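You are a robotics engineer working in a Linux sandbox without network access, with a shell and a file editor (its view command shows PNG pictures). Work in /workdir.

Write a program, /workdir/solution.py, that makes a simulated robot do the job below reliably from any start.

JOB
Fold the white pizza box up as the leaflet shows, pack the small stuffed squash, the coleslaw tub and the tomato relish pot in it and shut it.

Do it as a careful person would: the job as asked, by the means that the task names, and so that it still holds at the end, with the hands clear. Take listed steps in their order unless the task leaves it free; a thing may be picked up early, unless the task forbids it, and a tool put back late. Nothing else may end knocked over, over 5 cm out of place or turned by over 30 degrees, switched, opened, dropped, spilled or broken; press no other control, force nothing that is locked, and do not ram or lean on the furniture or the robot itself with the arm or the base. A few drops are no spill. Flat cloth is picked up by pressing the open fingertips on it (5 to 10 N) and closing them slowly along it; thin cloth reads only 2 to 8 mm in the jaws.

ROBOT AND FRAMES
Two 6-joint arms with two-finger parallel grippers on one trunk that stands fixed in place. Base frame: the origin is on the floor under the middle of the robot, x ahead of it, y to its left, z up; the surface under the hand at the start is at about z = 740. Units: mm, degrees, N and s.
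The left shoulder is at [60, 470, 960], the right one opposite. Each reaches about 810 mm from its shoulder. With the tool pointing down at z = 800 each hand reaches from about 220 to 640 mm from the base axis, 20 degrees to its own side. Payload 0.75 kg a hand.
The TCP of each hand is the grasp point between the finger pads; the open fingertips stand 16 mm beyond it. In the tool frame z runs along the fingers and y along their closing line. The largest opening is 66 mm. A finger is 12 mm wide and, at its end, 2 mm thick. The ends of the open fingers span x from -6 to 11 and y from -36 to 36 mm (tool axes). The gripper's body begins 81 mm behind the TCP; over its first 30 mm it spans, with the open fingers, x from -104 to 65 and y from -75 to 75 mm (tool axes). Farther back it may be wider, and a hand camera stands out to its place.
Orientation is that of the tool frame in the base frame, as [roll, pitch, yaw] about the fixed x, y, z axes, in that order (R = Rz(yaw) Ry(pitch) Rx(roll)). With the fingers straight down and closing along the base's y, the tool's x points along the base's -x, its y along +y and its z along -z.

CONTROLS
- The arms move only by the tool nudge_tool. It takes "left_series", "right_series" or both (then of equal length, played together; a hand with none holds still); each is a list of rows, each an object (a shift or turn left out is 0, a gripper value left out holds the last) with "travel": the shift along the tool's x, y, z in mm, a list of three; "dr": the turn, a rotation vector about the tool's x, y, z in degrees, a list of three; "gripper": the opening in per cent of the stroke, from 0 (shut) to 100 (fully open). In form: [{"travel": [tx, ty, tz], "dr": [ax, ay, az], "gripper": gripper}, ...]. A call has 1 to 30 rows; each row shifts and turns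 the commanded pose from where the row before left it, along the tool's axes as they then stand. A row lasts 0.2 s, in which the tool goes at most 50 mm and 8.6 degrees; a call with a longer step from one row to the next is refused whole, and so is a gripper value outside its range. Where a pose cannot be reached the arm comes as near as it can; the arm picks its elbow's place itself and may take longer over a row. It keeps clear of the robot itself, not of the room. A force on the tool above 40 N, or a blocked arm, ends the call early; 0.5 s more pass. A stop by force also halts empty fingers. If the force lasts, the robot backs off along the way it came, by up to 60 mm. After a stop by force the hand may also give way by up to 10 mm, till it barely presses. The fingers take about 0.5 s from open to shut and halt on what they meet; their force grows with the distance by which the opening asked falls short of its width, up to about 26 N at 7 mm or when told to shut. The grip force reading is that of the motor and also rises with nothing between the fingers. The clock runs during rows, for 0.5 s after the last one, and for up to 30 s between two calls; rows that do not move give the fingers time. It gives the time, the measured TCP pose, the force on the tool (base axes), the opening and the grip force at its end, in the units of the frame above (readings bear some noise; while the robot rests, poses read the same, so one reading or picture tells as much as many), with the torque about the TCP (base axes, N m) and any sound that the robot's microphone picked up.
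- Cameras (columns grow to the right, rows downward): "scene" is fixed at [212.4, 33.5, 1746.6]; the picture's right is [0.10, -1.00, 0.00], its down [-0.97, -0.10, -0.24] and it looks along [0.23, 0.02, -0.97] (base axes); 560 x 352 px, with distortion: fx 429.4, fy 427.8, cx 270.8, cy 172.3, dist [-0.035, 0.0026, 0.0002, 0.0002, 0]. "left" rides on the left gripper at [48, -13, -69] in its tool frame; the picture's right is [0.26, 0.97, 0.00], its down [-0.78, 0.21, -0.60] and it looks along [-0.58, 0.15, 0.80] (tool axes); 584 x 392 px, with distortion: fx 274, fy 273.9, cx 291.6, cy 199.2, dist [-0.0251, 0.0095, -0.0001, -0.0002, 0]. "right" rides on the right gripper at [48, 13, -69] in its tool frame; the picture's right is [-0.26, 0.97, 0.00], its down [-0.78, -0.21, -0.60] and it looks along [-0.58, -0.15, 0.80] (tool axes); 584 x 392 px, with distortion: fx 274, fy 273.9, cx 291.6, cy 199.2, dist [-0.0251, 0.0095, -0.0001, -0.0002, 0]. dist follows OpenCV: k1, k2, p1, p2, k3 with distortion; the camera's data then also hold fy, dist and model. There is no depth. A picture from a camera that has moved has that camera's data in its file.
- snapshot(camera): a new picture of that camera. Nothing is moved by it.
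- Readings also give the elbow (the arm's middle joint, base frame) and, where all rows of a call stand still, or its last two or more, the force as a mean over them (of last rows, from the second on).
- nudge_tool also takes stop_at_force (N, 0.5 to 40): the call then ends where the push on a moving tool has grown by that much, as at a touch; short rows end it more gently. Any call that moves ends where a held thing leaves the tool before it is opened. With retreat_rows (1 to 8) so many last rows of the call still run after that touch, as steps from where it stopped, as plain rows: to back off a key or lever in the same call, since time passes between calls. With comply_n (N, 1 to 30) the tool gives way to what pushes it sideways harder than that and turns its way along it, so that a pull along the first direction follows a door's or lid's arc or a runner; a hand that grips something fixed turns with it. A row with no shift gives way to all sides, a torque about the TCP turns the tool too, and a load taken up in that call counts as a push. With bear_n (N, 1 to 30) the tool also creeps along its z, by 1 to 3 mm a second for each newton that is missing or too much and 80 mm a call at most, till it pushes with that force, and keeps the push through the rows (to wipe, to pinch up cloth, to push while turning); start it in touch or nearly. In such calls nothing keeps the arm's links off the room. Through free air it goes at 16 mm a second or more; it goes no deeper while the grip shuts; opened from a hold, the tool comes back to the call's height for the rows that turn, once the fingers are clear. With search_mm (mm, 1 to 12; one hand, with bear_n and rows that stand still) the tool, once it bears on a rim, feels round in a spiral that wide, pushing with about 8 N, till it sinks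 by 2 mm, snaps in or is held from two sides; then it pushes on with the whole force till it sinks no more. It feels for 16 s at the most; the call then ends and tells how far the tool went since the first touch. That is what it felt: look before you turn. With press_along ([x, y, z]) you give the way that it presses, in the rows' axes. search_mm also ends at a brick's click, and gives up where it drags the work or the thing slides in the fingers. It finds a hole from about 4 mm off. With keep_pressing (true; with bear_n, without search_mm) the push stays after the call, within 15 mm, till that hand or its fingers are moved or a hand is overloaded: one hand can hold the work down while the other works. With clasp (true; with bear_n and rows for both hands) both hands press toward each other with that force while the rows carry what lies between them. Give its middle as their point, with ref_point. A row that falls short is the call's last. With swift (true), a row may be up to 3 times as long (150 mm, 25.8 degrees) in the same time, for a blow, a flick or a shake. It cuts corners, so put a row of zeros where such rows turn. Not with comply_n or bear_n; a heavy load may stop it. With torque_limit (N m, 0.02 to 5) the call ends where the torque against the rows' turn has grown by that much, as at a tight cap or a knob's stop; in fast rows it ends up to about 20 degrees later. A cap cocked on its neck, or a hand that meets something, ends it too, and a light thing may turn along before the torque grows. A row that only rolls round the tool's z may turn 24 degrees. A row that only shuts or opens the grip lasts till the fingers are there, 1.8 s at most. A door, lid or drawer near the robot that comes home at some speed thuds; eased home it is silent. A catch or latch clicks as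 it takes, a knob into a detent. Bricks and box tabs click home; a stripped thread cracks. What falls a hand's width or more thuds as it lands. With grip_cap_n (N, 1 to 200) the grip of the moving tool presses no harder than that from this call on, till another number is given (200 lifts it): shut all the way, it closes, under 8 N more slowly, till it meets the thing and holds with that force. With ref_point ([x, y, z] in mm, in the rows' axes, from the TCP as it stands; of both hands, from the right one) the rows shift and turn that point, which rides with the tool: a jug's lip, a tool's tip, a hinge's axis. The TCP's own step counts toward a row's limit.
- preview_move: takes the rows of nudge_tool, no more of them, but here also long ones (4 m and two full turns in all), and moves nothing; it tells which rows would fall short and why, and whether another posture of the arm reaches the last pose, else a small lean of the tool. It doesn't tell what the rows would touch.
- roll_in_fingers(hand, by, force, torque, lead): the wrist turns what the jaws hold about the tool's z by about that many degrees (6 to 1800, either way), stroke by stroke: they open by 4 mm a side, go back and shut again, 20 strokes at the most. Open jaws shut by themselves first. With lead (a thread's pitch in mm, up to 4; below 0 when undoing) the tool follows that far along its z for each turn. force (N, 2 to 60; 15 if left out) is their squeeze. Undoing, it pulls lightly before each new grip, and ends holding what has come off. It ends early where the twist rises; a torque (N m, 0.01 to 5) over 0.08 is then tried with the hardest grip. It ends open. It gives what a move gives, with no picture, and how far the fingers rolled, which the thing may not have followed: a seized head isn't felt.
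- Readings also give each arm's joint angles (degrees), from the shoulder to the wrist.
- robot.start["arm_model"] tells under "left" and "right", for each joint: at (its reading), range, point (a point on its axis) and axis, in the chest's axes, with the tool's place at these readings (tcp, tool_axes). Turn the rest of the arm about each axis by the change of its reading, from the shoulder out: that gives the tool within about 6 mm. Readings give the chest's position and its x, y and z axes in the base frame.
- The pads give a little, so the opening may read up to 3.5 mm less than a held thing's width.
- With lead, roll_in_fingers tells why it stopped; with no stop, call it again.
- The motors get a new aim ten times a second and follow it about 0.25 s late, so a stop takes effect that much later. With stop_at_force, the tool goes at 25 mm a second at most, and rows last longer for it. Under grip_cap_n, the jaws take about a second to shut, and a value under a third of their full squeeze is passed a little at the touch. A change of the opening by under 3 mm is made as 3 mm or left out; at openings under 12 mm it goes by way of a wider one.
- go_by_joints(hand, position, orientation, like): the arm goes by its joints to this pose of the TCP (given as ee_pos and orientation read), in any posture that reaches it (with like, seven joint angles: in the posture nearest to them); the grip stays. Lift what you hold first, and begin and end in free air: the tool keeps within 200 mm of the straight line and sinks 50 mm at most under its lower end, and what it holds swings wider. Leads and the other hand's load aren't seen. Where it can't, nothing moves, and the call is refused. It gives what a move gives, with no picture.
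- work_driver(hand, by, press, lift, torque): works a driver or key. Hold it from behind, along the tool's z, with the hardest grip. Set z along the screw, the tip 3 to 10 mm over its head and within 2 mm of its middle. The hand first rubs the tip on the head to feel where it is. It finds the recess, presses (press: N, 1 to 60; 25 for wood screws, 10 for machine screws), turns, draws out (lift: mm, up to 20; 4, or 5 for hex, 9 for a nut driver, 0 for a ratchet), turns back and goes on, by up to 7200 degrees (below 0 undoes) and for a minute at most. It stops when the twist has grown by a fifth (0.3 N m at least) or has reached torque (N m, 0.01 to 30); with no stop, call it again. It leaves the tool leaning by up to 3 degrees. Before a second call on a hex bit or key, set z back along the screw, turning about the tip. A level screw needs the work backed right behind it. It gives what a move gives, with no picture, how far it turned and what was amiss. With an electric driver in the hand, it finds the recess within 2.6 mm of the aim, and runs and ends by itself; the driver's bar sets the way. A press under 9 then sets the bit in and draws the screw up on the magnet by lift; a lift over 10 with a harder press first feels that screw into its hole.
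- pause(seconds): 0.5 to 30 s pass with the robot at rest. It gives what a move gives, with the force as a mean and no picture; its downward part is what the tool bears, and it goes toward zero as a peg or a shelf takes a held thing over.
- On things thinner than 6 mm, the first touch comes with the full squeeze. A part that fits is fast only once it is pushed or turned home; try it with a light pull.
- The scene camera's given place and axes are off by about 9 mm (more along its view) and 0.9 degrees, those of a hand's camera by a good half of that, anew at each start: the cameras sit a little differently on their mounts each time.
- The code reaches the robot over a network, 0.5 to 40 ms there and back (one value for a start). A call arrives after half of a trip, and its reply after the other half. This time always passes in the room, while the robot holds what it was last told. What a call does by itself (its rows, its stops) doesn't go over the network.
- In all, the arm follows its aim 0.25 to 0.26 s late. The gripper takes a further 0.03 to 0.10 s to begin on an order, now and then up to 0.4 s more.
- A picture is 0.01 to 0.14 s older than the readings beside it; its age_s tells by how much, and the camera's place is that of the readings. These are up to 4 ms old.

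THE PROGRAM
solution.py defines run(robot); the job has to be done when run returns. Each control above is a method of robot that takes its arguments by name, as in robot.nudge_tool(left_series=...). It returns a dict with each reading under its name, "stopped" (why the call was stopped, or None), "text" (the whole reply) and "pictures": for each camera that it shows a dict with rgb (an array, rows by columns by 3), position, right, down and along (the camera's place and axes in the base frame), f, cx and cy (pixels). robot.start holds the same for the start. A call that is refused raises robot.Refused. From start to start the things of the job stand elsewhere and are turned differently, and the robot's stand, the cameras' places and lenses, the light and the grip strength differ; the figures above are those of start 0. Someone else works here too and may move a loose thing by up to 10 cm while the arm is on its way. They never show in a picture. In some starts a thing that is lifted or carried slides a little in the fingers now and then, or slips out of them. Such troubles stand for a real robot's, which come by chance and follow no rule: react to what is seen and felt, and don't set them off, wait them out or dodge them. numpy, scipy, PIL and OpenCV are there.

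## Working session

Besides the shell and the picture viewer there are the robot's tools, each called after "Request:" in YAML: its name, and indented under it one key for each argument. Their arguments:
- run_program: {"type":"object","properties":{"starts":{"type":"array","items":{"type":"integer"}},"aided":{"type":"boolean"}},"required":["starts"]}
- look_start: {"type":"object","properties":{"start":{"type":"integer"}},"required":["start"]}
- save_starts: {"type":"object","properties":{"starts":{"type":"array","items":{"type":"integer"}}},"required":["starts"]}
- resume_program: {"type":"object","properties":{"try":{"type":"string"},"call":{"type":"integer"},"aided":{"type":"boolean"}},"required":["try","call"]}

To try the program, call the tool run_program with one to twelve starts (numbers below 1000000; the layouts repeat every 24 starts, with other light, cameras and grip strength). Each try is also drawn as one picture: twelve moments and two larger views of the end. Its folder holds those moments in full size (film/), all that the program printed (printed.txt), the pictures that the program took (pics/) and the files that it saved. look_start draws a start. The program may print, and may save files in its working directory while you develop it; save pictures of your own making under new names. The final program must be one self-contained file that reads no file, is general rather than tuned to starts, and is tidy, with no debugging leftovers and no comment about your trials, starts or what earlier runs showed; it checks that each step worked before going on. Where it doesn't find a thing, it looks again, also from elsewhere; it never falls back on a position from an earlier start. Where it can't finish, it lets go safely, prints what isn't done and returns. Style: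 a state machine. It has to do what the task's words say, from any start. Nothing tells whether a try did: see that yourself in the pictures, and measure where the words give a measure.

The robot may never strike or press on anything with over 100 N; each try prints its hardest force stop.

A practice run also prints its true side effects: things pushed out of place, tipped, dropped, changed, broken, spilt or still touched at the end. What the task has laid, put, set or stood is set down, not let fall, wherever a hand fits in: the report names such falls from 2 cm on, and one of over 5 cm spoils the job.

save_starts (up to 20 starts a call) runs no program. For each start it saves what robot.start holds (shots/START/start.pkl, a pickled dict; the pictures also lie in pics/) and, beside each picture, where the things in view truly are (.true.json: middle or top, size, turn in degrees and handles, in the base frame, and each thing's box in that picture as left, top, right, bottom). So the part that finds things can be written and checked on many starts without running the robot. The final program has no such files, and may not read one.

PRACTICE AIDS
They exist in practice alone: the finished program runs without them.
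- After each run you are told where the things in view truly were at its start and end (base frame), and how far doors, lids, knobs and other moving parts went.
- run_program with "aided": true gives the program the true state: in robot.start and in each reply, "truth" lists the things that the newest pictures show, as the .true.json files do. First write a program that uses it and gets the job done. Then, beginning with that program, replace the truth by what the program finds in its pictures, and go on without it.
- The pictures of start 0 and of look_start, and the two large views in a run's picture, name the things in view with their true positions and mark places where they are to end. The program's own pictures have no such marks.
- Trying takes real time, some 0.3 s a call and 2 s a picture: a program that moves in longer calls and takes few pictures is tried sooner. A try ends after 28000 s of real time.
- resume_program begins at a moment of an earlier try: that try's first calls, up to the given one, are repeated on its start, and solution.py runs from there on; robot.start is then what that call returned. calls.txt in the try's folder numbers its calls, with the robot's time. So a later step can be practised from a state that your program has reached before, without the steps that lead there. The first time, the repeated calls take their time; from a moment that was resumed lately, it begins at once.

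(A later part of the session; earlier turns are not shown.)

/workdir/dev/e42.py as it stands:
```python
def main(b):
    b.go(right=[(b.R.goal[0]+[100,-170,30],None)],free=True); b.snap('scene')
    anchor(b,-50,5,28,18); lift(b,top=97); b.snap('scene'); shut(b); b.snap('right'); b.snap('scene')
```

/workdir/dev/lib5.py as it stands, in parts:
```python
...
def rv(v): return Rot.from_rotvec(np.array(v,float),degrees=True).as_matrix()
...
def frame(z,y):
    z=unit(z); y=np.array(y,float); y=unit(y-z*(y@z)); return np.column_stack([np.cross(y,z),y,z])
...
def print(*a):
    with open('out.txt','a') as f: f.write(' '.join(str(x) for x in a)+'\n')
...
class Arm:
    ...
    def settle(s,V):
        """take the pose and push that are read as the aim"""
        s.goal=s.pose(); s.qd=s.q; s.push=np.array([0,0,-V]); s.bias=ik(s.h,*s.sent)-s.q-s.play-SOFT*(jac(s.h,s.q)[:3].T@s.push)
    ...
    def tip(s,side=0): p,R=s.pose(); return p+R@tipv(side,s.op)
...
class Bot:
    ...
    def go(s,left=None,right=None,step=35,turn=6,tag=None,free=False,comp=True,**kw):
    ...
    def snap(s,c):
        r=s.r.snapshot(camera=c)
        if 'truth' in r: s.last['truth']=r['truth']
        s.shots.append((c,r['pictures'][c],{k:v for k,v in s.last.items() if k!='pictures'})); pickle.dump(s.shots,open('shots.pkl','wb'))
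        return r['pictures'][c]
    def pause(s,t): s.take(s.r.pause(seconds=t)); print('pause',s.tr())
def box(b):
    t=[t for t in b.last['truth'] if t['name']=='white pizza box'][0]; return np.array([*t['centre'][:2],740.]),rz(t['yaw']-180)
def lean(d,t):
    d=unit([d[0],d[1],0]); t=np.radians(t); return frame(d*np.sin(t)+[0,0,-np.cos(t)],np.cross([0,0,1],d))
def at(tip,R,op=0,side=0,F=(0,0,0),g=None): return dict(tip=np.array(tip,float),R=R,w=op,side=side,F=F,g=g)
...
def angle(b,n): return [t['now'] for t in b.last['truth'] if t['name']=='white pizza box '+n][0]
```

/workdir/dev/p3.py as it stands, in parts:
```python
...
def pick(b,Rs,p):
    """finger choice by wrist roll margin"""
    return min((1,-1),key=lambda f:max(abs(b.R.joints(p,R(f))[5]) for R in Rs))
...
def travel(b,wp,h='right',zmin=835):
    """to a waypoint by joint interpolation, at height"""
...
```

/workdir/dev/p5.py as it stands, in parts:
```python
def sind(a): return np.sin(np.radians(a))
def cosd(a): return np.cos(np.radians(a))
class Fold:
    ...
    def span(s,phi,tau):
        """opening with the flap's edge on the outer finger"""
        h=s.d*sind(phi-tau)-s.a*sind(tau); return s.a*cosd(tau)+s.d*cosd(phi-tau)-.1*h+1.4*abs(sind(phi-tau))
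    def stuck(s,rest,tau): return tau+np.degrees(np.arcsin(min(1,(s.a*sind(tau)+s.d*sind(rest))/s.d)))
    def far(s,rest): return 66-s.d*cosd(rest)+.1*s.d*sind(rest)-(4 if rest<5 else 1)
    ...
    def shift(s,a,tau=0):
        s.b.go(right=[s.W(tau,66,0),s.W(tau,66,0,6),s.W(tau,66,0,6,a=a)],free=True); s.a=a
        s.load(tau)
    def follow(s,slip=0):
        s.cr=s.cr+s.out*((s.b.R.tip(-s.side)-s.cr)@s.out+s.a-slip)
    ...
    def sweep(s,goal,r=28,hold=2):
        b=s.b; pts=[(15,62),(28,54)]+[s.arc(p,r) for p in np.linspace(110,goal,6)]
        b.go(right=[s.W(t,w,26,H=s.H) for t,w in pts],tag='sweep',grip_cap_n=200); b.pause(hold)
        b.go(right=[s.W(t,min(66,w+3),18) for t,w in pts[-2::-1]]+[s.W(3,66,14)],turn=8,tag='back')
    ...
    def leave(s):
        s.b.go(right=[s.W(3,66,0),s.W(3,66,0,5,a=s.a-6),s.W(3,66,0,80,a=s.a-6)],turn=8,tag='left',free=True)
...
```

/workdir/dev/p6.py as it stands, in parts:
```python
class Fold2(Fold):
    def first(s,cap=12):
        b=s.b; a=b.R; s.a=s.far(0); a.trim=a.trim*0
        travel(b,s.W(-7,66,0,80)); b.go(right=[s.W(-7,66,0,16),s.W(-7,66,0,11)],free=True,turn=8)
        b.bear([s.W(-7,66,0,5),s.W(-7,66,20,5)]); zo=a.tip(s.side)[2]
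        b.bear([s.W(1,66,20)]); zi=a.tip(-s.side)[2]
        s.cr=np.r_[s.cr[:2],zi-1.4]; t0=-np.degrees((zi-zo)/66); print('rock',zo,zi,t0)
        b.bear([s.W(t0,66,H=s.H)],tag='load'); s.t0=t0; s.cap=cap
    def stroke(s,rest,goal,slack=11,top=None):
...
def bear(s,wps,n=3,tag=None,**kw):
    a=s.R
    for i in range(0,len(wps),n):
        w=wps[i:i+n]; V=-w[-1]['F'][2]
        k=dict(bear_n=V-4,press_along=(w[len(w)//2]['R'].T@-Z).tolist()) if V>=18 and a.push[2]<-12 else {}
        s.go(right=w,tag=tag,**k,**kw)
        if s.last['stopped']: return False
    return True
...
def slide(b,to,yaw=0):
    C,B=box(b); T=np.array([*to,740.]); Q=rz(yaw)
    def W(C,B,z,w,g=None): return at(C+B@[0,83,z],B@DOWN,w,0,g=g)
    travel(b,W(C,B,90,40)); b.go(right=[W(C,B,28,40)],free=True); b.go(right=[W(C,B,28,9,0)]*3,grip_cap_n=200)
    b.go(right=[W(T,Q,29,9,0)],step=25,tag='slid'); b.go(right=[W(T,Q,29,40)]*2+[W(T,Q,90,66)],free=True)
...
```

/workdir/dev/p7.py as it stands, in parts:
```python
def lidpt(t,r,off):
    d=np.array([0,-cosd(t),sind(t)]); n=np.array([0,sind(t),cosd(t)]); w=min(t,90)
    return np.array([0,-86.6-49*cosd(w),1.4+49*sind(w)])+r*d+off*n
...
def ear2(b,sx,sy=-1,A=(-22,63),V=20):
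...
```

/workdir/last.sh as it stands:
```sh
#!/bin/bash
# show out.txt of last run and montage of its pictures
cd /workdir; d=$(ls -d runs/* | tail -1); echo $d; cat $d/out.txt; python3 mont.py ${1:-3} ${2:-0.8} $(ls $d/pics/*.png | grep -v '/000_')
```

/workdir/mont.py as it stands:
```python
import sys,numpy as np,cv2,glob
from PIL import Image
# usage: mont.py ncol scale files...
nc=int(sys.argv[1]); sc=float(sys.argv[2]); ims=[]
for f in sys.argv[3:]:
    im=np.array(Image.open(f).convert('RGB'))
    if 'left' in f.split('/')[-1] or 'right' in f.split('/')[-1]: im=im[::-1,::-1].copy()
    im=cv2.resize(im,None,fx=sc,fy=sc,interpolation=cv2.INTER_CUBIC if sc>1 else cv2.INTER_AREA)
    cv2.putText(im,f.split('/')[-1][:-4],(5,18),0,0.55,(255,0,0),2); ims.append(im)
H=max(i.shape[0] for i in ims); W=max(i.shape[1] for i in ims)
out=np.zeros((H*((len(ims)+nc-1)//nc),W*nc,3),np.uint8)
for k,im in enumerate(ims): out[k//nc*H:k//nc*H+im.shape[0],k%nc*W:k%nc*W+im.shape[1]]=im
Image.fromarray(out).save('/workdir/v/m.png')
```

Request:
resume_program:
  try: "runs/062_start12"
  call: 314
  aided: true

```text
start 12: the program ran to its end; ended at 635 s after 12 calls; force stops 0; side effects: supper box is still touched; supper box left dust is still touched; picture: runs/065_start12/film.png
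truly, at the start (base frame, mm): white pizza box middle [422.0, -164.0, 741.0], turned -180.0 degrees; small stuffed squash middle [593.0, 152.0, 768.0], turned -86.0 degrees; white pizza box inside top [422.0, -165.0, 743.0], turned -180.0 degrees; coleslaw tub middle [473.0, 145.0, 769.0], turned -86.0 degrees; tomato relish pot middle [396.0, 140.0, 765.0], turned -86.0 degrees; cherry cheese board middle [518.0, 147.0, 745.0], turned -86.0 degrees; white pizza box right side middle [296.0, -164.0, 741.0], turned to -0.0 degrees (shut 90.0, open 0.0); white pizza box back wall middle [422.0, -275.0, 741.0], turned to -0.0 degrees (shut 90.0, open 0.0); white pizza box front wall middle [422.0, -53.0, 741.0], turned to -0.0 degrees (shut 90.0, open 0.0); white pizza box right back ear middle [296.0, -275.0, 741.0], turned to 0.0 degrees (shut 90.0, open 0.0); white pizza box right front ear middle [296.0, -52.0, 741.0], turned to -0.0 degrees (shut 90.0, open 0.0); white pizza box wall top middle [421.0, -25.0, 741.0], turned to -0.0 degrees (shut 90.0, open 0.0); white pizza box left side middle [548.0, -163.0, 741.0], turned to 0.0 degrees (shut 90.0, open 0.0); white pizza box inner wall middle [421.0, 3.0, 741.0], turned to -0.0 degrees (shut 90.0, open 0.0); white pizza box left back ear middle [548.0, -274.0, 741.0], turned to 0.0 degrees (shut 90.0, open 0.0); white pizza box left front ear middle [548.0, -51.0, 741.0], turned to -0.0 degrees (shut 90.0, open 0.0)
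truly, at the end (base frame, mm): white pizza box middle [401.0, -117.0, 741.0], turned 173.0 degrees; small stuffed squash middle [593.0, 152.0, 768.0], turned -86.0 degrees; coleslaw tub middle [473.0, 145.0, 769.0], turned -86.0 degrees; tomato relish pot middle [396.0, 140.0, 765.0], turned -86.0 degrees; white pizza box left lid wing middle [485.0, -233.0, 875.0], turned to 88.5 degrees (shut 90.0, open 0.0); white pizza box right side middle [300.0, -105.0, 766.0], turned to 88.9 degrees (shut 90.0, open 0.0); white pizza box inner wall middle [411.0, -38.0, 767.0], turned to 95.7 degrees (shut 90.0, open 0.0); white pizza box front wall middle [412.0, -31.0, 766.0], turned to 89.4 degrees (shut 90.0, open 0.0); white pizza box wall top middle [411.0, -34.0, 791.0], turned to 83.4 degrees (shut 90.0, open 0.0); white pizza box right back ear middle [317.0, -186.0, 766.0], turned to 100.3 degrees (shut 90.0, open 0.0); white pizza box lid middle [386.0, -238.0, 867.0], turned to 2.3 degrees (shut 90.0, open 0.0); white pizza box back wall middle [390.0, -210.0, 765.0], turned to 72.8 degrees (shut 90.0, open 0.0); white pizza box lid flap middle [386.0, -239.0, 947.0], turned to 102.8 degrees (shut 90.0, open 0.0); white pizza box left side middle [502.0, -130.0, 766.0], turned to 88.9 degrees (shut 90.0, open 0.0); white pizza box right lid wing middle [295.0, -210.0, 875.0], turned to 97.6 degrees (shut 90.0, open 0.0); pizza box leaflet middle [759.0, -271.0, 873.0], turned -90.0 degrees
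truly, parts that move: white pizza box right side turns from 90 (shut) to 0 (open) degrees: -0 at the start, -0 to 88.9 on the way, 88.9 at the end; white pizza box back wall turns from 90 (shut) to 0 (open) degrees: -0 at the start, -0 to 72.8 on the way, 72.8 at the end; white pizza box front wall turns from 90 (shut) to 0 (open) degrees: -0 at the start, -0 to 89.4 on the way, 89.4 at the end; white pizza box right back ear turns from 90 (shut) to 0 (open) degrees: 0 at the start, 0 to 100.4 on the way, 100.3 at the end; white pizza box right front ear turns from 90 (shut) to 0 (open) degrees: -0 at the start, -0 to -0 on the way, -0 at the end; white pizza box wall top turns from 90 (shut) to 0 (open) degrees: -0 at the start, -0 to 83.4 on the way, 83.4 at the end; white pizza box left side turns from 90 (shut) to 0 (open) degrees: 0 at the start, 0 to 88.9 on the way, 88.9 at the end; white pizza box inner wall turns from 90 (shut) to 0 (open) degrees: -0 at the start, -0 to 95.7 on the way, 95.7 at the end
```

```bash
cd /workdir && ./last.sh 2 1
```

```text
runs/065_start12
anchor l e [3.4 3.0 -1.5] tips [356.4 -104.0 741.3] F [2.8 -5.8 18.8] op 0.0 18.1 rs=89 iw=96 fw=89 wt=83 rbe=100 llw=98 lf=103 ls=89 lbe=101 box 402,-118,741 -7 0
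pinch r e [0.8 0.7 -0.7] tips [468.8 -337.6 762.7] [471.9 -338.0 762.7] F [6.1 0.1 6.2] op 3.1 21.9 box 402,-117,741 -7 0
lift r e [-0.9 -3.0 -5.1] tips [470.2 -326.7 799.5] F [3.0 0.1 -7.1] op 2.3 13.7 llw=91 l=3 bw=16 box 400,-118,741 -8 0
lift r e [-0.6 -2.6 -2.0] tips [474.1 -298.3 836.0] F [-3.5 -1.9 -4.9] op 2.3 14.0 bw=37 box 400,-119,742 -8 0
lift r e [2.1 -5.1 -2.6] tips [481.2 -263.2 857.3] F [-6.4 -4.9 -4.7] op 2.3 14.5 llw=89 bw=55 box 400,-118,741 -8 0
lift r e [3.7 -7.8 -0.4] tips [488.2 -223.2 867.2] F [-8.1 -7.1 -2.2] op 2.3 13.7 bw=73 box 401,-117,741 -7 0
LIMIT right [43.6 71.9 11.3 -28.8 122.4 -51.7] [489.8 -172.4 871.3]
```

View /workdir/v/m.png

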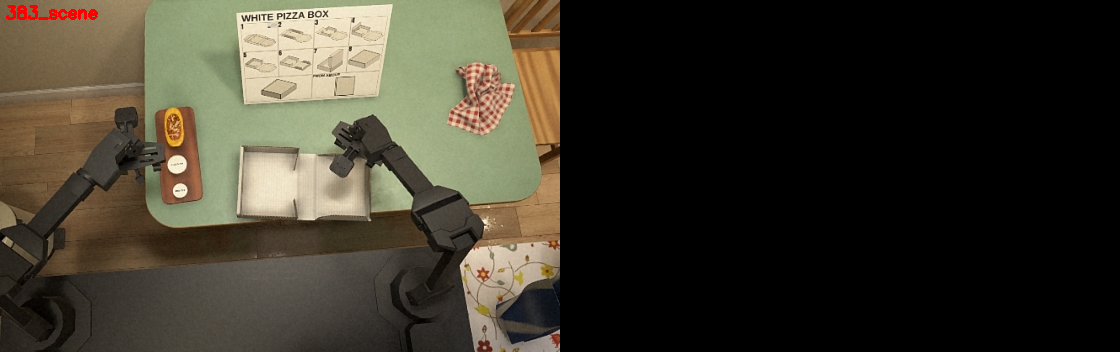

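```bash
cd /workdir && sed -i 's/top=97/top=90/' dev/e42.py; cat dev/lib5.py dev/p3.py dev/p5.py dev/p6.py dev/p7.py dev/e42.py > solution.py
```

```text
(no output)
```

Request:
resume_program:
  try: "runs/062_start12"
  call: 314
  aided: true

```text
start 12: the program ran to its end; ended at 679 s after 35 calls; force stops 0; side effects: supper box flap is still touched; picture: runs/066_start12/film.png
truly, at the start (base frame, mm): white pizza box middle [422.0, -164.0, 741.0], turned -180.0 degrees; small stuffed squash middle [593.0, 152.0, 768.0], turned -86.0 degrees; white pizza box inside top [422.0, -165.0, 743.0], turned -180.0 degrees; coleslaw tub middle [473.0, 145.0, 769.0], turned -86.0 degrees; tomato relish pot middle [396.0, 140.0, 765.0], turned -86.0 degrees; cherry cheese board middle [518.0, 147.0, 745.0], turned -86.0 degrees; white pizza box right side middle [296.0, -164.0, 741.0], turned to -0.0 degrees (shut 90.0, open 0.0); white pizza box back wall middle [422.0, -275.0, 741.0], turned to -0.0 degrees (shut 90.0, open 0.0); white pizza box front wall middle [422.0, -53.0, 741.0], turned to -0.0 degrees (shut 90.0, open 0.0); white pizza box right back ear middle [296.0, -275.0, 741.0], turned to 0.0 degrees (shut 90.0, open 0.0); white pizza box right front ear middle [296.0, -52.0, 741.0], turned to -0.0 degrees (shut 90.0, open 0.0); white pizza box wall top middle [421.0, -25.0, 741.0], turned to -0.0 degrees (shut 90.0, open 0.0); white pizza box left side middle [548.0, -163.0, 741.0], turned to 0.0 degrees (shut 90.0, open 0.0); white pizza box inner wall middle [421.0, 3.0, 741.0], turned to -0.0 degrees (shut 90.0, open 0.0); white pizza box left back ear middle [548.0, -274.0, 741.0], turned to 0.0 degrees (shut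 90.0, open 0.0); white pizza box left front ear middle [548.0, -51.0, 741.0], turned to -0.0 degrees (shut 90.0, open 0.0)
truly, at the end (base frame, mm): white pizza box middle [351.0, 332.0, 703.0], turned -158.0 degrees; small stuffed squash middle [593.0, 152.0, 768.0], turned -86.0 degrees; white pizza box inside top [352.0, 331.0, 705.0], turned -158.0 degrees; coleslaw tub middle [473.0, 145.0, 769.0], turned -86.0 degrees; tomato relish pot middle [397.0, 139.0, 765.0], turned -86.0 degrees; white pizza box right lid wing middle [344.0, 131.0, 831.0], turned to 94.8 degrees (shut 90.0, open 0.0); white pizza box lid flap middle [459.0, 111.0, 866.0], turned to 92.5 degrees (shut 90.0, open 0.0); white pizza box lid middle [433.0, 159.0, 804.0], turned to 7.6 degrees (shut 90.0, open 0.0); white pizza box right back ear middle [315.0, 229.0, 771.0], turned to 57.7 degrees (shut 90.0, open 0.0); white pizza box left lid wing middle [520.0, 204.0, 812.0], turned to 90.9 degrees (shut 90.0, open 0.0); white pizza box back wall middle [394.0, 239.0, 747.0], turned to 4.5 degrees (shut 90.0, open 0.0); cherry cheese board middle [518.0, 147.0, 745.0], turned -86.0 degrees; white pizza box right side middle [256.0, 303.0, 736.0], turned to 88.8 degrees (shut 90.0, open 0.0); white pizza box left side middle [444.0, 380.0, 716.0], turned to 88.9 degrees (shut 90.0, open 0.0); white pizza box inner wall middle [319.0, 409.0, 696.0], turned to 95.6 degrees (shut 90.0, open 0.0); white pizza box wall top middle [316.0, 421.0, 717.0], turned to 83.5 degrees (shut 90.0, open 0.0)
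truly, parts that move: white pizza box right side turns from 90 (shut) to 0 (open) degrees: -0 at the start, -0 to 88.9 on the way, 88.8 at the end; white pizza box back wall turns from 90 (shut) to 0 (open) degrees: -0 at the start, -0 to 90.9 on the way, 4.5 at the end; white pizza box front wall turns from 90 (shut) to 0 (open) degrees: -0 at the start, -0 to 89.4 on the way, 89.4 at the end; white pizza box right back ear turns from 90 (shut) to 0 (open) degrees: 0 at the start, 0 to 100.4 on the way, 57.7 at the end; white pizza box right front ear turns from 90 (shut) to 0 (open) degrees: -0 at the start, -0 to -0 on the way, -0 at the end; white pizza box wall top turns from 90 (shut) to 0 (open) degrees: -0 at the start, -0 to 83.5 on the way, 83.5 at the end; white pizza box left side turns from 90 (shut) to 0 (open) degrees: 0 at the start, 0 to 88.9 on the way, 88.9 at the end; white pizza box inner wall turns from 90 (shut) to 0 (open) degrees: -0 at the start, -0 to 95.7 on the way, 95.6 at the end
```

```bash
cd /workdir && ./last.sh 2 1 | tail -14
```

```text
open r e [2.5 -1.9 1.2] tips [468.1 -248.2 876.1] [497.9 -251.9 876.4] F [-5.0 -2.6 0.4] op 30.0 0.1 bw=34 l=-0 box 401,-116,741 -7 0
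away r e [0.9 -3.2 -1.4] tips [466.4 -249.3 983.6] [496.1 -253.2 983.7] F [0.6 0.3 -2.4] op 30.0 0.1 box 401,-116,741 -7 0
pre r e [0.1 4.3 2.8] tips [341.2 -327.8 811.1] [406.7 -334.7 811.4] F [1.4 -1.0 1.0] op 65.9 0.0 rlw=98 bw=36 box 401,-116,741 -7 0
push r e [1.5 -3.6 2.1] tips [352.8 -256.4 881.2] [418.1 -265.1 882.5] F [0.0 -0.9 -2.7] op 65.9 0.1 l=4 bw=68 box 401,-116,741 -7 0
push r e [4.7 -3.7 4.5] tips [362.4 -205.9 894.1] [427.6 -215.2 895.8] F [-2.6 -2.2 -0.3] op 65.9 0.0 l=6 bw=86 box 401,-116,741 -7 0
push r e [7.4 -5.6 5.8] tips [369.7 -170.4 889.8] [435.0 -179.5 891.8] F [-3.5 -2.6 -0.2] op 65.9 0.2 l=18 bw=91 box 401,-116,741 -7 0
off l e [1.5 1.0 -0.5] tips [378.8 92.4 872.4] F [3.9 -3.0 -2.0] op 0.0 18.2 rbe=84 bw=38 l=4 box 408,186,863 10 2
push r e [17.2 -9.7 9.6] tips [383.0 -145.8 878.5] [447.9 -156.9 880.9] F [-2.2 -6.0 3.2] op 65.9 0.0 bw=36 l=6 box 403,194,861 14 2
push r e [31.6 -21.1 12.3] tips [400.5 -131.8 855.5] [464.6 -146.9 858.4] F [1.6 -8.3 4.1] op 65.9 0.1 rbe=55 bw=6 l=36 box 371,225,862 26 1
push r e [8.5 -0.2 6.7] tips [378.7 -100.9 818.2] [444.0 -109.5 820.5] F [-4.4 -2.4 0.6] op 65.9 0.1 rlw=95 lf=98 l=8 rbe=57 box 351,332,704 22 23 heard: thud
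press r e [6.0 -6.4 -3.8] tips [376.7 -101.1 787.0] [442.1 -109.5 788.3] F [-0.2 -1.4 2.1] op 65.9 0.1 box 351,332,704 22 23
pause lf=95 box 351,332,703 22 23
up r e [9.3 -3.3 3.2] tips [379.7 -101.5 895.5] [445.0 -110.5 897.7] F [-0.1 -0.1 -3.4] op 65.9 0.0 box 351,332,703 22 23
pause lf=92 box 351,332,703 22 23
```

View /workdir/v/m.png

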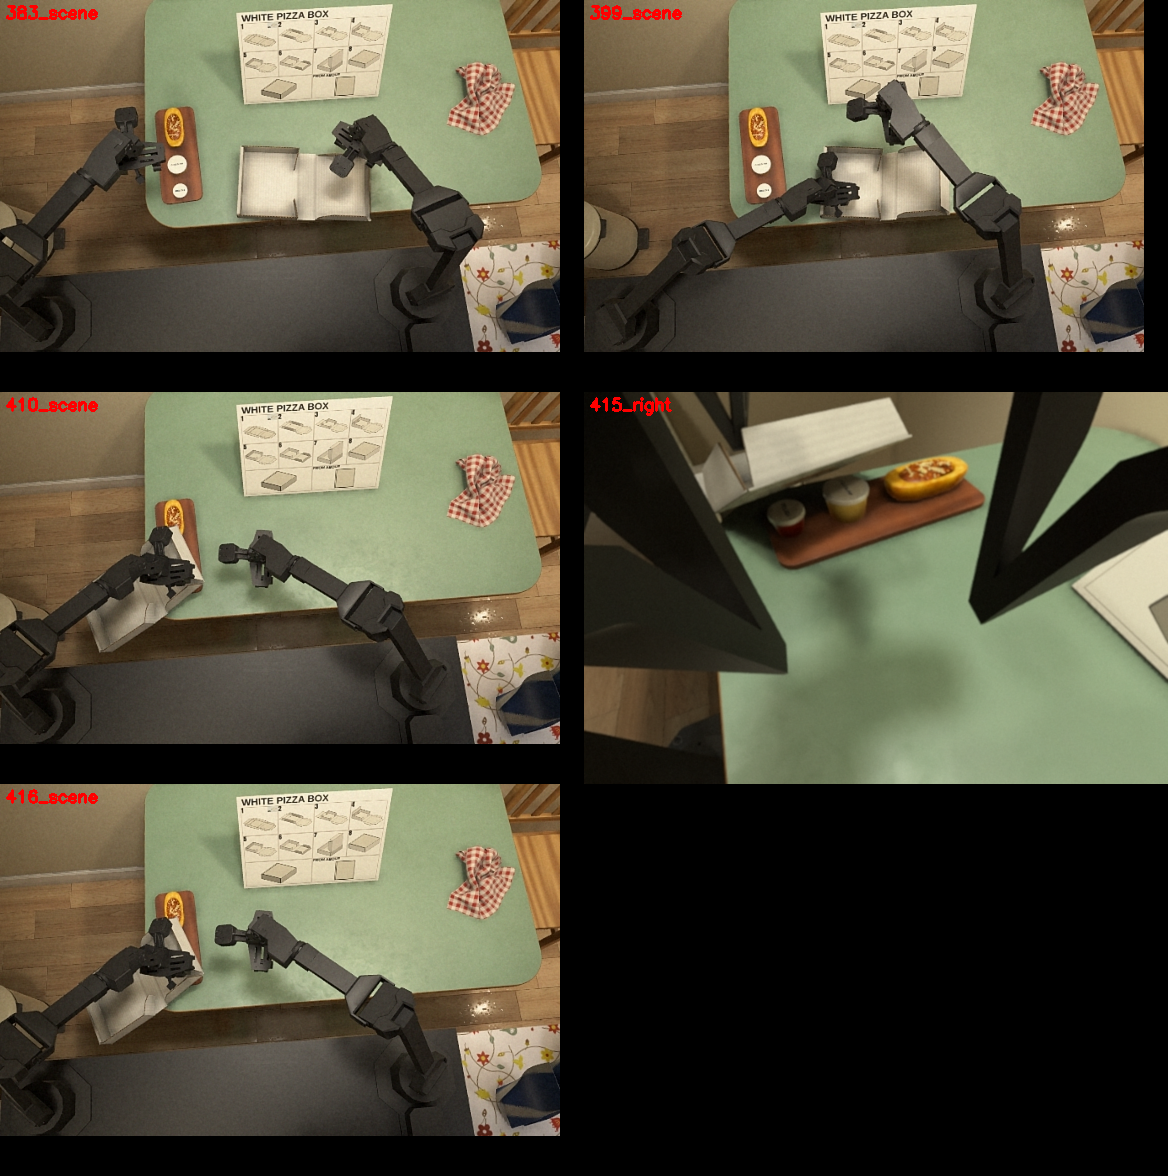

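```bash
cd /workdir; sed -n 329,333p runs/066_start12/calls.txt; cat >> dev/p7.py <<'EOF'
def shut(b,r=113):
    C,B=box(b); t0=angle(b,'back wall'); a=b.R; ax=B@[1,0,0]
    fing=pick(b,[lambda f,t=t:rv(ax*t)@frame(-Z,B@[0,f,0]) for t in(75,10)],C+B@lidpt(90,r,0))
    def W(t,w=66,off=-1.4,T=0,V=0,dr=0):
        tilt=np.clip(160-t,12,75)
        return at(C+B@lidpt(t,r+dr,off),rv(ax*tilt)@frame(-Z,B@[0,fing,0]),w,-fing,B@[0,cosd(t),-sind(t)]*T-Z*V)
    g=a.goal[0]; b.go(right=[(g+B@[0,-170,20],None,66)],free=True)
    w=W(t0,66,-8); w['tip']=w['tip']-w['R'][:,2]*90; travel(b,w); b.go(right=[W(t0,66,-8)],tag='pre',free=True)
    for ts in((t0,50,60,70),(80,90,97)): b.go(right=[W(t) for t in ts],step=15,tag='push')
    b.go(right=[W(97,46),W(97,46),W(97,46,T=8)],tag='fork',grip_cap_n=200); b.snap('right')
    p,R=b.L.goal; b.go(left=[(p,R,0,(0,0,0)),(p-R[:,2]*75,R)],tag='off'); b.go(left=[(p+B@[0,200,130],R)],tag='off')
    b.go(right=[W(105,46,T=7),W(115,46,T=5),W(125,46,T=3)],step=15,tag='push')
    for ts in((135,142),(150,160),(170,175)): b.go(right=[W(t,66 if t>145 else 50) for t in ts],step=15,tag='push'); 
    b.snap('scene')
    b.go(right=[W(180,66,1.4,0,10,4)],step=15,tag='press'); b.pause(4)
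    b.go(right=[W(180,66,1.4,dr=4),W(180,66,-100)],step=15,tag='up'); b.pause(4)
EOF
cat > dev/e42.py <<'EOF'
def main(b):
    b.L.settle(16); b.L.width=b.L.grip=0; b.snap('scene'); shut(b); b.snap('right')
EOF
cat dev/lib5.py dev/p3.py dev/p5.py dev/p6.py dev/p7.py dev/e42.py > solution.py
```

```text
329 644.8 s nudge_tool
330 646.3 s nudge_tool
331 647.7 s nudge_tool
332 647.7 s snapshot
333 649.5 s nudge_tool
```

Request:
resume_program:
  try: "runs/066_start12"
  call: 331
  aided: true

```text
start 12: the program ran to its end; ended at 682 s after 20 calls; force stops 0; side effects: supper box lid is still touched; picture: runs/067_start12/film.png
truly, at the start (base frame, mm): white pizza box middle [422.0, -164.0, 741.0], turned -180.0 degrees; small stuffed squash middle [593.0, 152.0, 768.0], turned -86.0 degrees; white pizza box inside top [422.0, -165.0, 743.0], turned -180.0 degrees; coleslaw tub middle [473.0, 145.0, 769.0], turned -86.0 degrees; tomato relish pot middle [396.0, 140.0, 765.0], turned -86.0 degrees; cherry cheese board middle [518.0, 147.0, 745.0], turned -86.0 degrees; white pizza box right side middle [296.0, -164.0, 741.0], turned to -0.0 degrees (shut 90.0, open 0.0); white pizza box back wall middle [422.0, -275.0, 741.0], turned to -0.0 degrees (shut 90.0, open 0.0); white pizza box front wall middle [422.0, -53.0, 741.0], turned to -0.0 degrees (shut 90.0, open 0.0); white pizza box right back ear middle [296.0, -275.0, 741.0], turned to 0.0 degrees (shut 90.0, open 0.0); white pizza box right front ear middle [296.0, -52.0, 741.0], turned to -0.0 degrees (shut 90.0, open 0.0); white pizza box wall top middle [421.0, -25.0, 741.0], turned to -0.0 degrees (shut 90.0, open 0.0); white pizza box left side middle [548.0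, -163.0, 741.0], turned to 0.0 degrees (shut 90.0, open 0.0); white pizza box inner wall middle [421.0, 3.0, 741.0], turned to -0.0 degrees (shut 90.0, open 0.0); white pizza box left back ear middle [548.0, -274.0, 741.0], turned to 0.0 degrees (shut 90.0, open 0.0); white pizza box left front ear middle [548.0, -51.0, 741.0], turned to -0.0 degrees (shut 90.0, open 0.0)
truly, at the end (base frame, mm): white pizza box middle [403.0, -104.0, 741.0], turned 173.0 degrees; small stuffed squash middle [593.0, 152.0, 768.0], turned -86.0 degrees; coleslaw tub middle [473.0, 145.0, 769.0], turned -86.0 degrees; tomato relish pot middle [396.0, 140.0, 765.0], turned -86.0 degrees; white pizza box lid flap middle [407.0, -71.0, 883.0], turned to 102.6 degrees (shut 90.0, open 0.0); white pizza box lid middle [398.0, -140.0, 845.0], turned to 58.8 degrees (shut 90.0, open 0.0); white pizza box wall top middle [414.0, -21.0, 791.0], turned to 83.7 degrees (shut 90.0, open 0.0); white pizza box right lid wing middle [307.0, -113.0, 833.0], turned to 97.6 degrees (shut 90.0, open 0.0); white pizza box inner wall middle [413.0, -25.0, 767.0], turned to 95.4 degrees (shut 90.0, open 0.0); white pizza box front wall middle [414.0, -18.0, 766.0], turned to 89.4 degrees (shut 90.0, open 0.0); white pizza box left side middle [504.0, -117.0, 766.0], turned to 90.0 degrees (shut 90.0, open 0.0); white pizza box right side middle [302.0, -91.0, 766.0], turned to 90.0 degrees (shut 90.0, open 0.0); white pizza box back wall middle [391.0, -195.0, 766.0], turned to 78.5 degrees (shut 90.0, open 0.0); cherry cheese board middle [518.0, 147.0, 745.0], turned -86.0 degrees; pizza box leaflet middle [759.0, -271.0, 873.0], turned -90.0 degrees
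truly, parts that move: white pizza box right side turns from 90 (shut) to 0 (open) degrees: -0 at the start, -0 to 90 on the way, 90 at the end; white pizza box back wall turns from 90 (shut) to 0 (open) degrees: -0 at the start, -0 to 90.9 on the way, 78.5 at the end; white pizza box front wall turns from 90 (shut) to 0 (open) degrees: -0 at the start, -0 to 89.4 on the way, 89.4 at the end; white pizza box right back ear turns from 90 (shut) to 0 (open) degrees: 0 at the start, 0 to 100.4 on the way, 100.3 at the end; white pizza box right front ear turns from 90 (shut) to 0 (open) degrees: -0 at the start, -0 to -0 on the way, -0 at the end; white pizza box wall top turns from 90 (shut) to 0 (open) degrees: -0 at the start, -0 to 83.7 on the way, 83.7 at the end; white pizza box left side turns from 90 (shut) to 0 (open) degrees: 0 at the start, 0 to 90 on the way, 90 at the end; white pizza box inner wall turns from 90 (shut) to 0 (open) degrees: -0 at the start, -0 to 95.7 on the way, 95.4 at the end
```

```bash
cd /workdir && ./last.sh 2 0.8
```

```text
runs/067_start12
pre r e [-0.3 1.3 2.6] tips [375.3 -321.1 892.8] [373.2 -337.5 829.1] F [1.2 -0.9 0.6] op 65.9 0.0 lf=103 rs=89 iw=96 fw=89 wt=84 rbe=100 llw=91 rlw=98 bw=34 ls=89 box 401,-116,741 -7 0
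push r e [-1.2 -2.8 -0.3] tips [384.4 -243.7 956.2] [382.4 -261.5 892.8] F [-0.2 -0.6 -2.3] op 65.9 0.4 l=4 bw=66 box 401,-116,741 -7 0
push r e [2.8 -4.8 -0.7] tips [398.8 -164.5 960.5] [394.9 -194.8 902.1] F [0.0 -0.9 -2.7] op 65.9 0.1 l=6 bw=88 box 401,-116,741 -7 0
fork r e [2.0 -7.8 -4.5] tips [396.9 -176.2 939.3] [393.9 -198.2 897.6] F [1.2 -0.1 7.0] op 47.2 2.9 lf=124 l=8 bw=86 box 401,-116,741 -7 0
off l e [-0.3 -0.4 -16.0] tips [352.6 -68.0 791.5] F [4.2 -5.6 -2.0] op 0.0 18.0 lbe=101 box 401,-115,741 -7 0
off l e [6.0 -4.1 -4.4] tips [386.0 92.3 866.5] F [3.6 -3.4 -1.4] op 0.0 18.4 box 400,-115,741 -7 0
push r e [5.1 -8.4 0.9] tips [408.6 -109.0 911.2] [403.3 -147.8 884.2] F [-4.6 -3.4 4.0] op 47.6 4.4 l=29 bw=91 box 401,-115,741 -7 0
push r e [8.3 -3.8 3.0] tips [415.7 -70.8 879.4] [409.9 -118.7 863.9] F [-2.2 -3.4 1.8] op 50.7 1.0 lf=118 l=46 box 403,-111,741 -8 0
push r e [9.0 -4.6 1.4] tips [420.7 -37.9 845.1] [412.8 -101.5 831.8] F [-2.8 -3.9 1.4] op 65.5 0.0 lf=103 l=65 box 403,-109,741 -8 0
push r e [8.9 -3.1 2.2] tips [421.3 -29.7 817.2] [413.6 -93.4 803.9] F [-2.1 -2.3 2.7] op 65.5 0.1 l=82 box 403,-109,741 -8 0
press r e [6.4 -9.2 -3.3] tips [419.2 -31.4 798.4] [411.4 -95.3 786.3] F [-3.3 -3.3 11.3] op 65.5 0.1 l=92 box 401,-111,741 -8 0
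pause box 402,-111,741 -8 0
up r e [7.3 -4.4 -4.0] tips [419.6 -30.5 899.3] [411.8 -94.3 886.8] F [0.3 1.2 -2.7] op 65.5 0.1 l=59 bw=79 box 403,-104,741 -7 0
pause box 403,-104,741 -7 0
```

View /workdir/v/m.png

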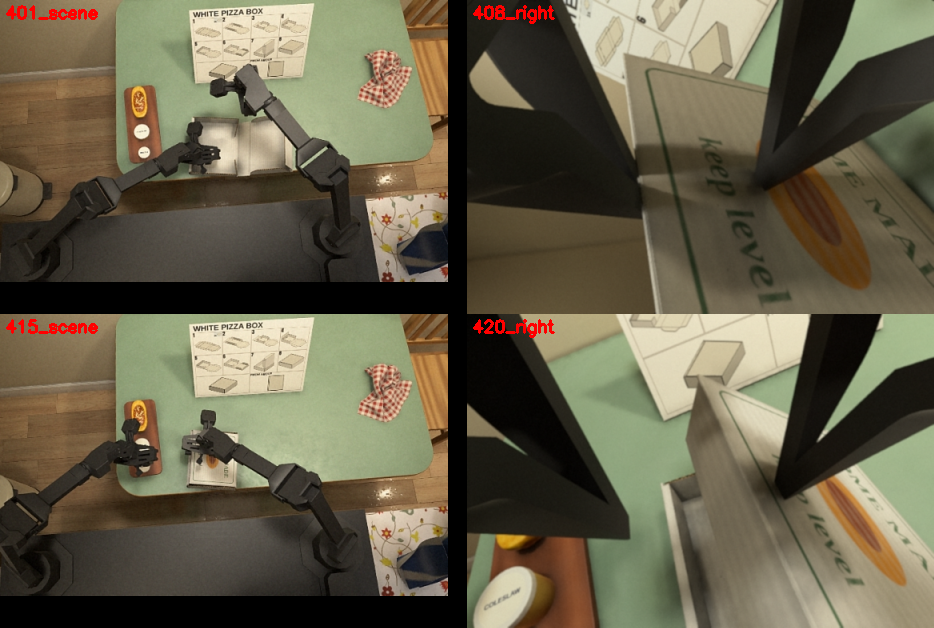

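```bash
cd /workdir
cat > dev/p8.py <<'EOF'
def wing(b,name,sx,goal=88):
    C,B=box(b); cr=(sx*97.3,-232); L=Fold2(b,C+B@[*cr,1.4],B@[sx,0,0],40.2,H=2,V=24); L.first(12); L.stroke(0,60,top=30)
    for i in range(3):
        rest=angle(b,name)
        if rest>40: break
        C,B=box(b); L.cr=np.r_[(C+B@[*cr,0])[:2],L.cr[2]]; L.shift(L.far(rest)-2)
        C,B=box(b); L.a=(C+B@[*cr,0]-b.R.tip(-L.side))@L.out; L.follow(0); print('a',L.a,rest)
        ts=np.linspace(0,45,46); top=ts[np.argmax(np.r_[[L.stuck(rest,t)>=goal for t in ts[:-1]],True])]
        path=[(t,L.span(min(goal,L.stuck(rest,t)),t)) for t in np.linspace(0,top,7)]
        b.bear([L.W(*path[0],H=2,g=path[0][1]-6)]*3,grip_cap_n=12,tag='grip')
        b.bear([L.W(t,w,H=2,g=w-(5 if t<top*.7 else 3)) for t,w in path[1:]],tag='stroke %.0f'%top); b.pause(5)
        w=b.R.op; b.go(right=[L.W(top,w,22,g=w+4)]+[L.W(t,66-max(0,62-w)*max(0,t/top)**1.4,20) for t in np.linspace(top,0,5)[1:-1]]+[L.W(0,66,18)],turn=8,tag='back')
    L.leave()
def flap(b):
    C,B=box(b); cr=(0,-298.7); name='lid flap'; L=Fold2(b,C+B@[*cr,1.4],B@[0,-1,0],40.5,H=2,V=24); L.first(12); L.stroke(0,60,top=30)
    for i in range(4):
        rest=angle(b,name); C,B=box(b); L.cr=np.r_[(C+B@[*cr,0])[:2],L.cr[2]]; L.shift(min(L.far(rest)-2,48))
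        C,B=box(b); L.a=(C+B@[*cr,0]-b.R.tip(-L.side))@L.out; L.follow(0); print('a',L.a,rest)
        if rest>52: L.sweep(178,27,10); break
        L.stroke(rest,125)
    L.leave()
def raise_lid(b,top=50):
    C,B=box(b); f=angle(b,'lid flap'); ax=B@[1,0,0]; R0=lean(B@[1,0,0],0)
    def W(t,w,dep=10,g=None): return at(C+B@lidpt(t,163.1+(40.5-dep)*cosd(f),(40.5-dep)*sind(f)),rv(-ax*t*.75)@R0,w,0,g=g)
    travel(b,W(0,40,-50)); b.go(right=[W(0,40)],free=True)
    b.go(right=[W(0,3,g=0)]*4,grip_cap_n=7,tag='pinch')
    for ts in((10,20),(30,40),(top,)): b.go(right=[W(t,3,g=0) for t in ts],step=20,tag='lift')
    b.pause(3); b.go(right=[W(t,3,g=0) for t in(40,30,25)],step=20,tag='down')
    b.go(right=[W(25,40)]*2+[W(25,40,-40)],tag='open')
def crease(b,r=113,end=152):
    C,B=box(b); t0=angle(b,'back wall'); a=b.R; ax=B@[1,0,0]
    fing=pick(b,[lambda f,t=t:rv(ax*t)@frame(-Z,B@[0,f,0]) for t in(75,10)],C+B@lidpt(90,r,0))
    def W(t,w=66,off=-1.4,T=0,V=0,dr=0):
        tilt=np.clip(160-t,12,75)
        return at(C+B@lidpt(t,r+dr,off),rv(ax*tilt)@frame(-Z,B@[0,fing,0]),w,-fing,B@[0,cosd(t),-sind(t)]*T-Z*V)
    g=a.goal[0]; b.go(right=[(g+B@[0,-100,40],None,66)],free=True)
    w=W(t0,66,-12,dr=15); w['tip']=w['tip']-w['R'][:,2]*90; travel(b,w); b.go(right=[W(t0,66,-12,dr=15)],tag='pre',free=True)
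    for ts in((t0,30,40,50,60,70),(80,90,97)): b.go(right=[W(t,dr=np.clip((70-t)/3,0,15)) for t in ts],step=15,tag='push')
    b.go(right=[W(97,46),W(97,46),W(97,46,T=8)],tag='fork',grip_cap_n=200)
    p,R=b.L.goal; b.go(left=[(p,R,0,(0,0,0)),(p-R[:,2]*85,R)],tag='off'); b.go(left=[(p+B@[0,200,130],R)],tag='off')
    b.go(right=[W(105,46,T=7),W(115,46,T=5),W(125,46,T=3)],step=15,tag='push')
    b.go(right=[W(t,50) for t in (135,145,end)],step=15,tag='push'); b.pause(10)
    b.go(right=[W(t,52) for t in (140,130,120)],step=15,tag='back')
    b.go(right=[W(t,66,-1.4-(120-t)*.9) for t in (110,100,90,80)],step=15,tag='back')
    p,R=a.goal; b.go(right=[(p-R[:,2]*50,R)],tag='away')
EOF
cat > dev/e43.py <<'EOF'
def main(b):
    b.snap('scene'); slide(b,(425,-115),4); b.snap('scene'); ear2(b,1); ear2(b,-1); b.snap('scene')
    wing(b,'right lid wing',-1); b.snap('scene'); wing(b,'left lid wing',1); flap(b)
    b.go(right=[(b.R.goal[0]+[0,0,50],None)],free=True); b.snap('scene')
EOF
cat dev/lib5.py dev/p3.py dev/p5.py dev/p6.py dev/p7.py dev/p8.py dev/e43.py > solution.py; tail -2 runs/054_start12/calls.txt
```

```text
169 336.8 s snapshot
170 336.8 s snapshot
```

Request:
resume_program:
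  try: "runs/054_start12"
  call: 170
  aided: true

```text
start 12: the program ran to its end; ended at 558 s after 116 calls; force stops 3, the hardest at 50 N; side effects: none; picture: runs/068_start12/film.png
truly, at the start (base frame, mm): white pizza box middle [422.0, -164.0, 741.0], turned -180.0 degrees; small stuffed squash middle [593.0, 152.0, 768.0], turned -86.0 degrees; white pizza box inside top [422.0, -165.0, 743.0], turned -180.0 degrees; coleslaw tub middle [473.0, 145.0, 769.0], turned -86.0 degrees; tomato relish pot middle [396.0, 140.0, 765.0], turned -86.0 degrees; cherry cheese board middle [518.0, 147.0, 745.0], turned -86.0 degrees; white pizza box right side middle [296.0, -164.0, 741.0], turned to -0.0 degrees (shut 90.0, open 0.0); white pizza box back wall middle [422.0, -275.0, 741.0], turned to -0.0 degrees (shut 90.0, open 0.0); white pizza box front wall middle [422.0, -53.0, 741.0], turned to -0.0 degrees (shut 90.0, open 0.0); white pizza box right back ear middle [296.0, -275.0, 741.0], turned to 0.0 degrees (shut 90.0, open 0.0); white pizza box right front ear middle [296.0, -52.0, 741.0], turned to -0.0 degrees (shut 90.0, open 0.0); white pizza box wall top middle [421.0, -25.0, 741.0], turned to -0.0 degrees (shut 90.0, open 0.0); white pizza box left side middle [548.0, -163.0, 741.0], turned to 0.0 degrees (shut 90.0, open 0.0); white pizza box inner wall middle [421.0, 3.0, 741.0], turned to -0.0 degrees (shut 90.0, open 0.0); white pizza box left back ear middle [548.0, -274.0, 741.0], turned to 0.0 degrees (shut 90.0, open 0.0); white pizza box left front ear middle [548.0, -51.0, 741.0], turned to -0.0 degrees (shut 90.0, open 0.0)
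truly, at the end (base frame, mm): white pizza box middle [410.0, -111.0, 742.0], turned -179.0 degrees; small stuffed squash middle [593.0, 152.0, 768.0], turned -86.0 degrees; white pizza box inside top [410.0, -113.0, 743.0], turned -179.0 degrees; coleslaw tub middle [473.0, 145.0, 769.0], turned -86.0 degrees; tomato relish pot middle [396.0, 140.0, 765.0], turned -86.0 degrees; white pizza box lid flap middle [417.0, -405.0, 761.0], turned to 103.3 degrees (shut 90.0, open 0.0); white pizza box lid middle [415.0, -329.0, 741.0], turned to 0.0 degrees (shut 90.0, open 0.0); white pizza box left lid wing middle [525.0, -329.0, 756.0], turned to 49.4 degrees (shut 90.0, open 0.0); white pizza box right lid wing middle [300.0, -335.0, 742.0], turned to 0.4 degrees (shut 90.0, open 0.0); white pizza box back wall middle [413.0, -223.0, 742.0], turned to -0.0 degrees (shut 90.0, open 0.0); white pizza box left back ear middle [486.0, -189.0, 766.0], turned to 97.5 degrees (shut 90.0, open 0.0); cherry cheese board middle [518.0, 147.0, 745.0], turned -86.0 degrees; white pizza box right back ear middle [337.0, -191.0, 767.0], turned to 100.8 degrees (shut 90.0, open 0.0); white pizza box wall top middle [408.0, -28.0, 791.0], turned to 82.2 degrees (shut 90.0, open 0.0); white pizza box front wall middle [408.0, -25.0, 766.0], turned to 89.5 degrees (shut 90.0, open 0.0); white pizza box inner wall middle [408.0, -32.0, 767.0], turned to 96.9 degrees (shut 90.0, open 0.0)
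truly, parts that move: white pizza box right side turns from 90 (shut) to 0 (open) degrees: -0 at the start, -0 to 140 on the way, 88.8 at the end; white pizza box back wall turns from 90 (shut) to 0 (open) degrees: -0 at the start, -1.8 to 4 on the way, -0 at the end; white pizza box front wall turns from 90 (shut) to 0 (open) degrees: -0 at the start, -0.7 to 90.7 on the way, 89.5 at the end; white pizza box right back ear turns from 90 (shut) to 0 (open) degrees: 0 at the start, -11.4 to 172 on the way, 100.8 at the end; white pizza box right front ear turns from 90 (shut) to 0 (open) degrees: -0 at the start, -11.4 to 122.2 on the way, 89.6 at the end; white pizza box wall top turns from 90 (shut) to 0 (open) degrees: -0 at the start, -0.1 to 133.3 on the way, 82.2 at the end; white pizza box left side turns from 90 (shut) to 0 (open) degrees: 0 at the start, 0 to 148.2 on the way, 89.7 at the end; white pizza box inner wall turns from 90 (shut) to 0 (open) degrees: -0 at the start, -5.3 to 109.6 on the way, 96.9 at the end
```

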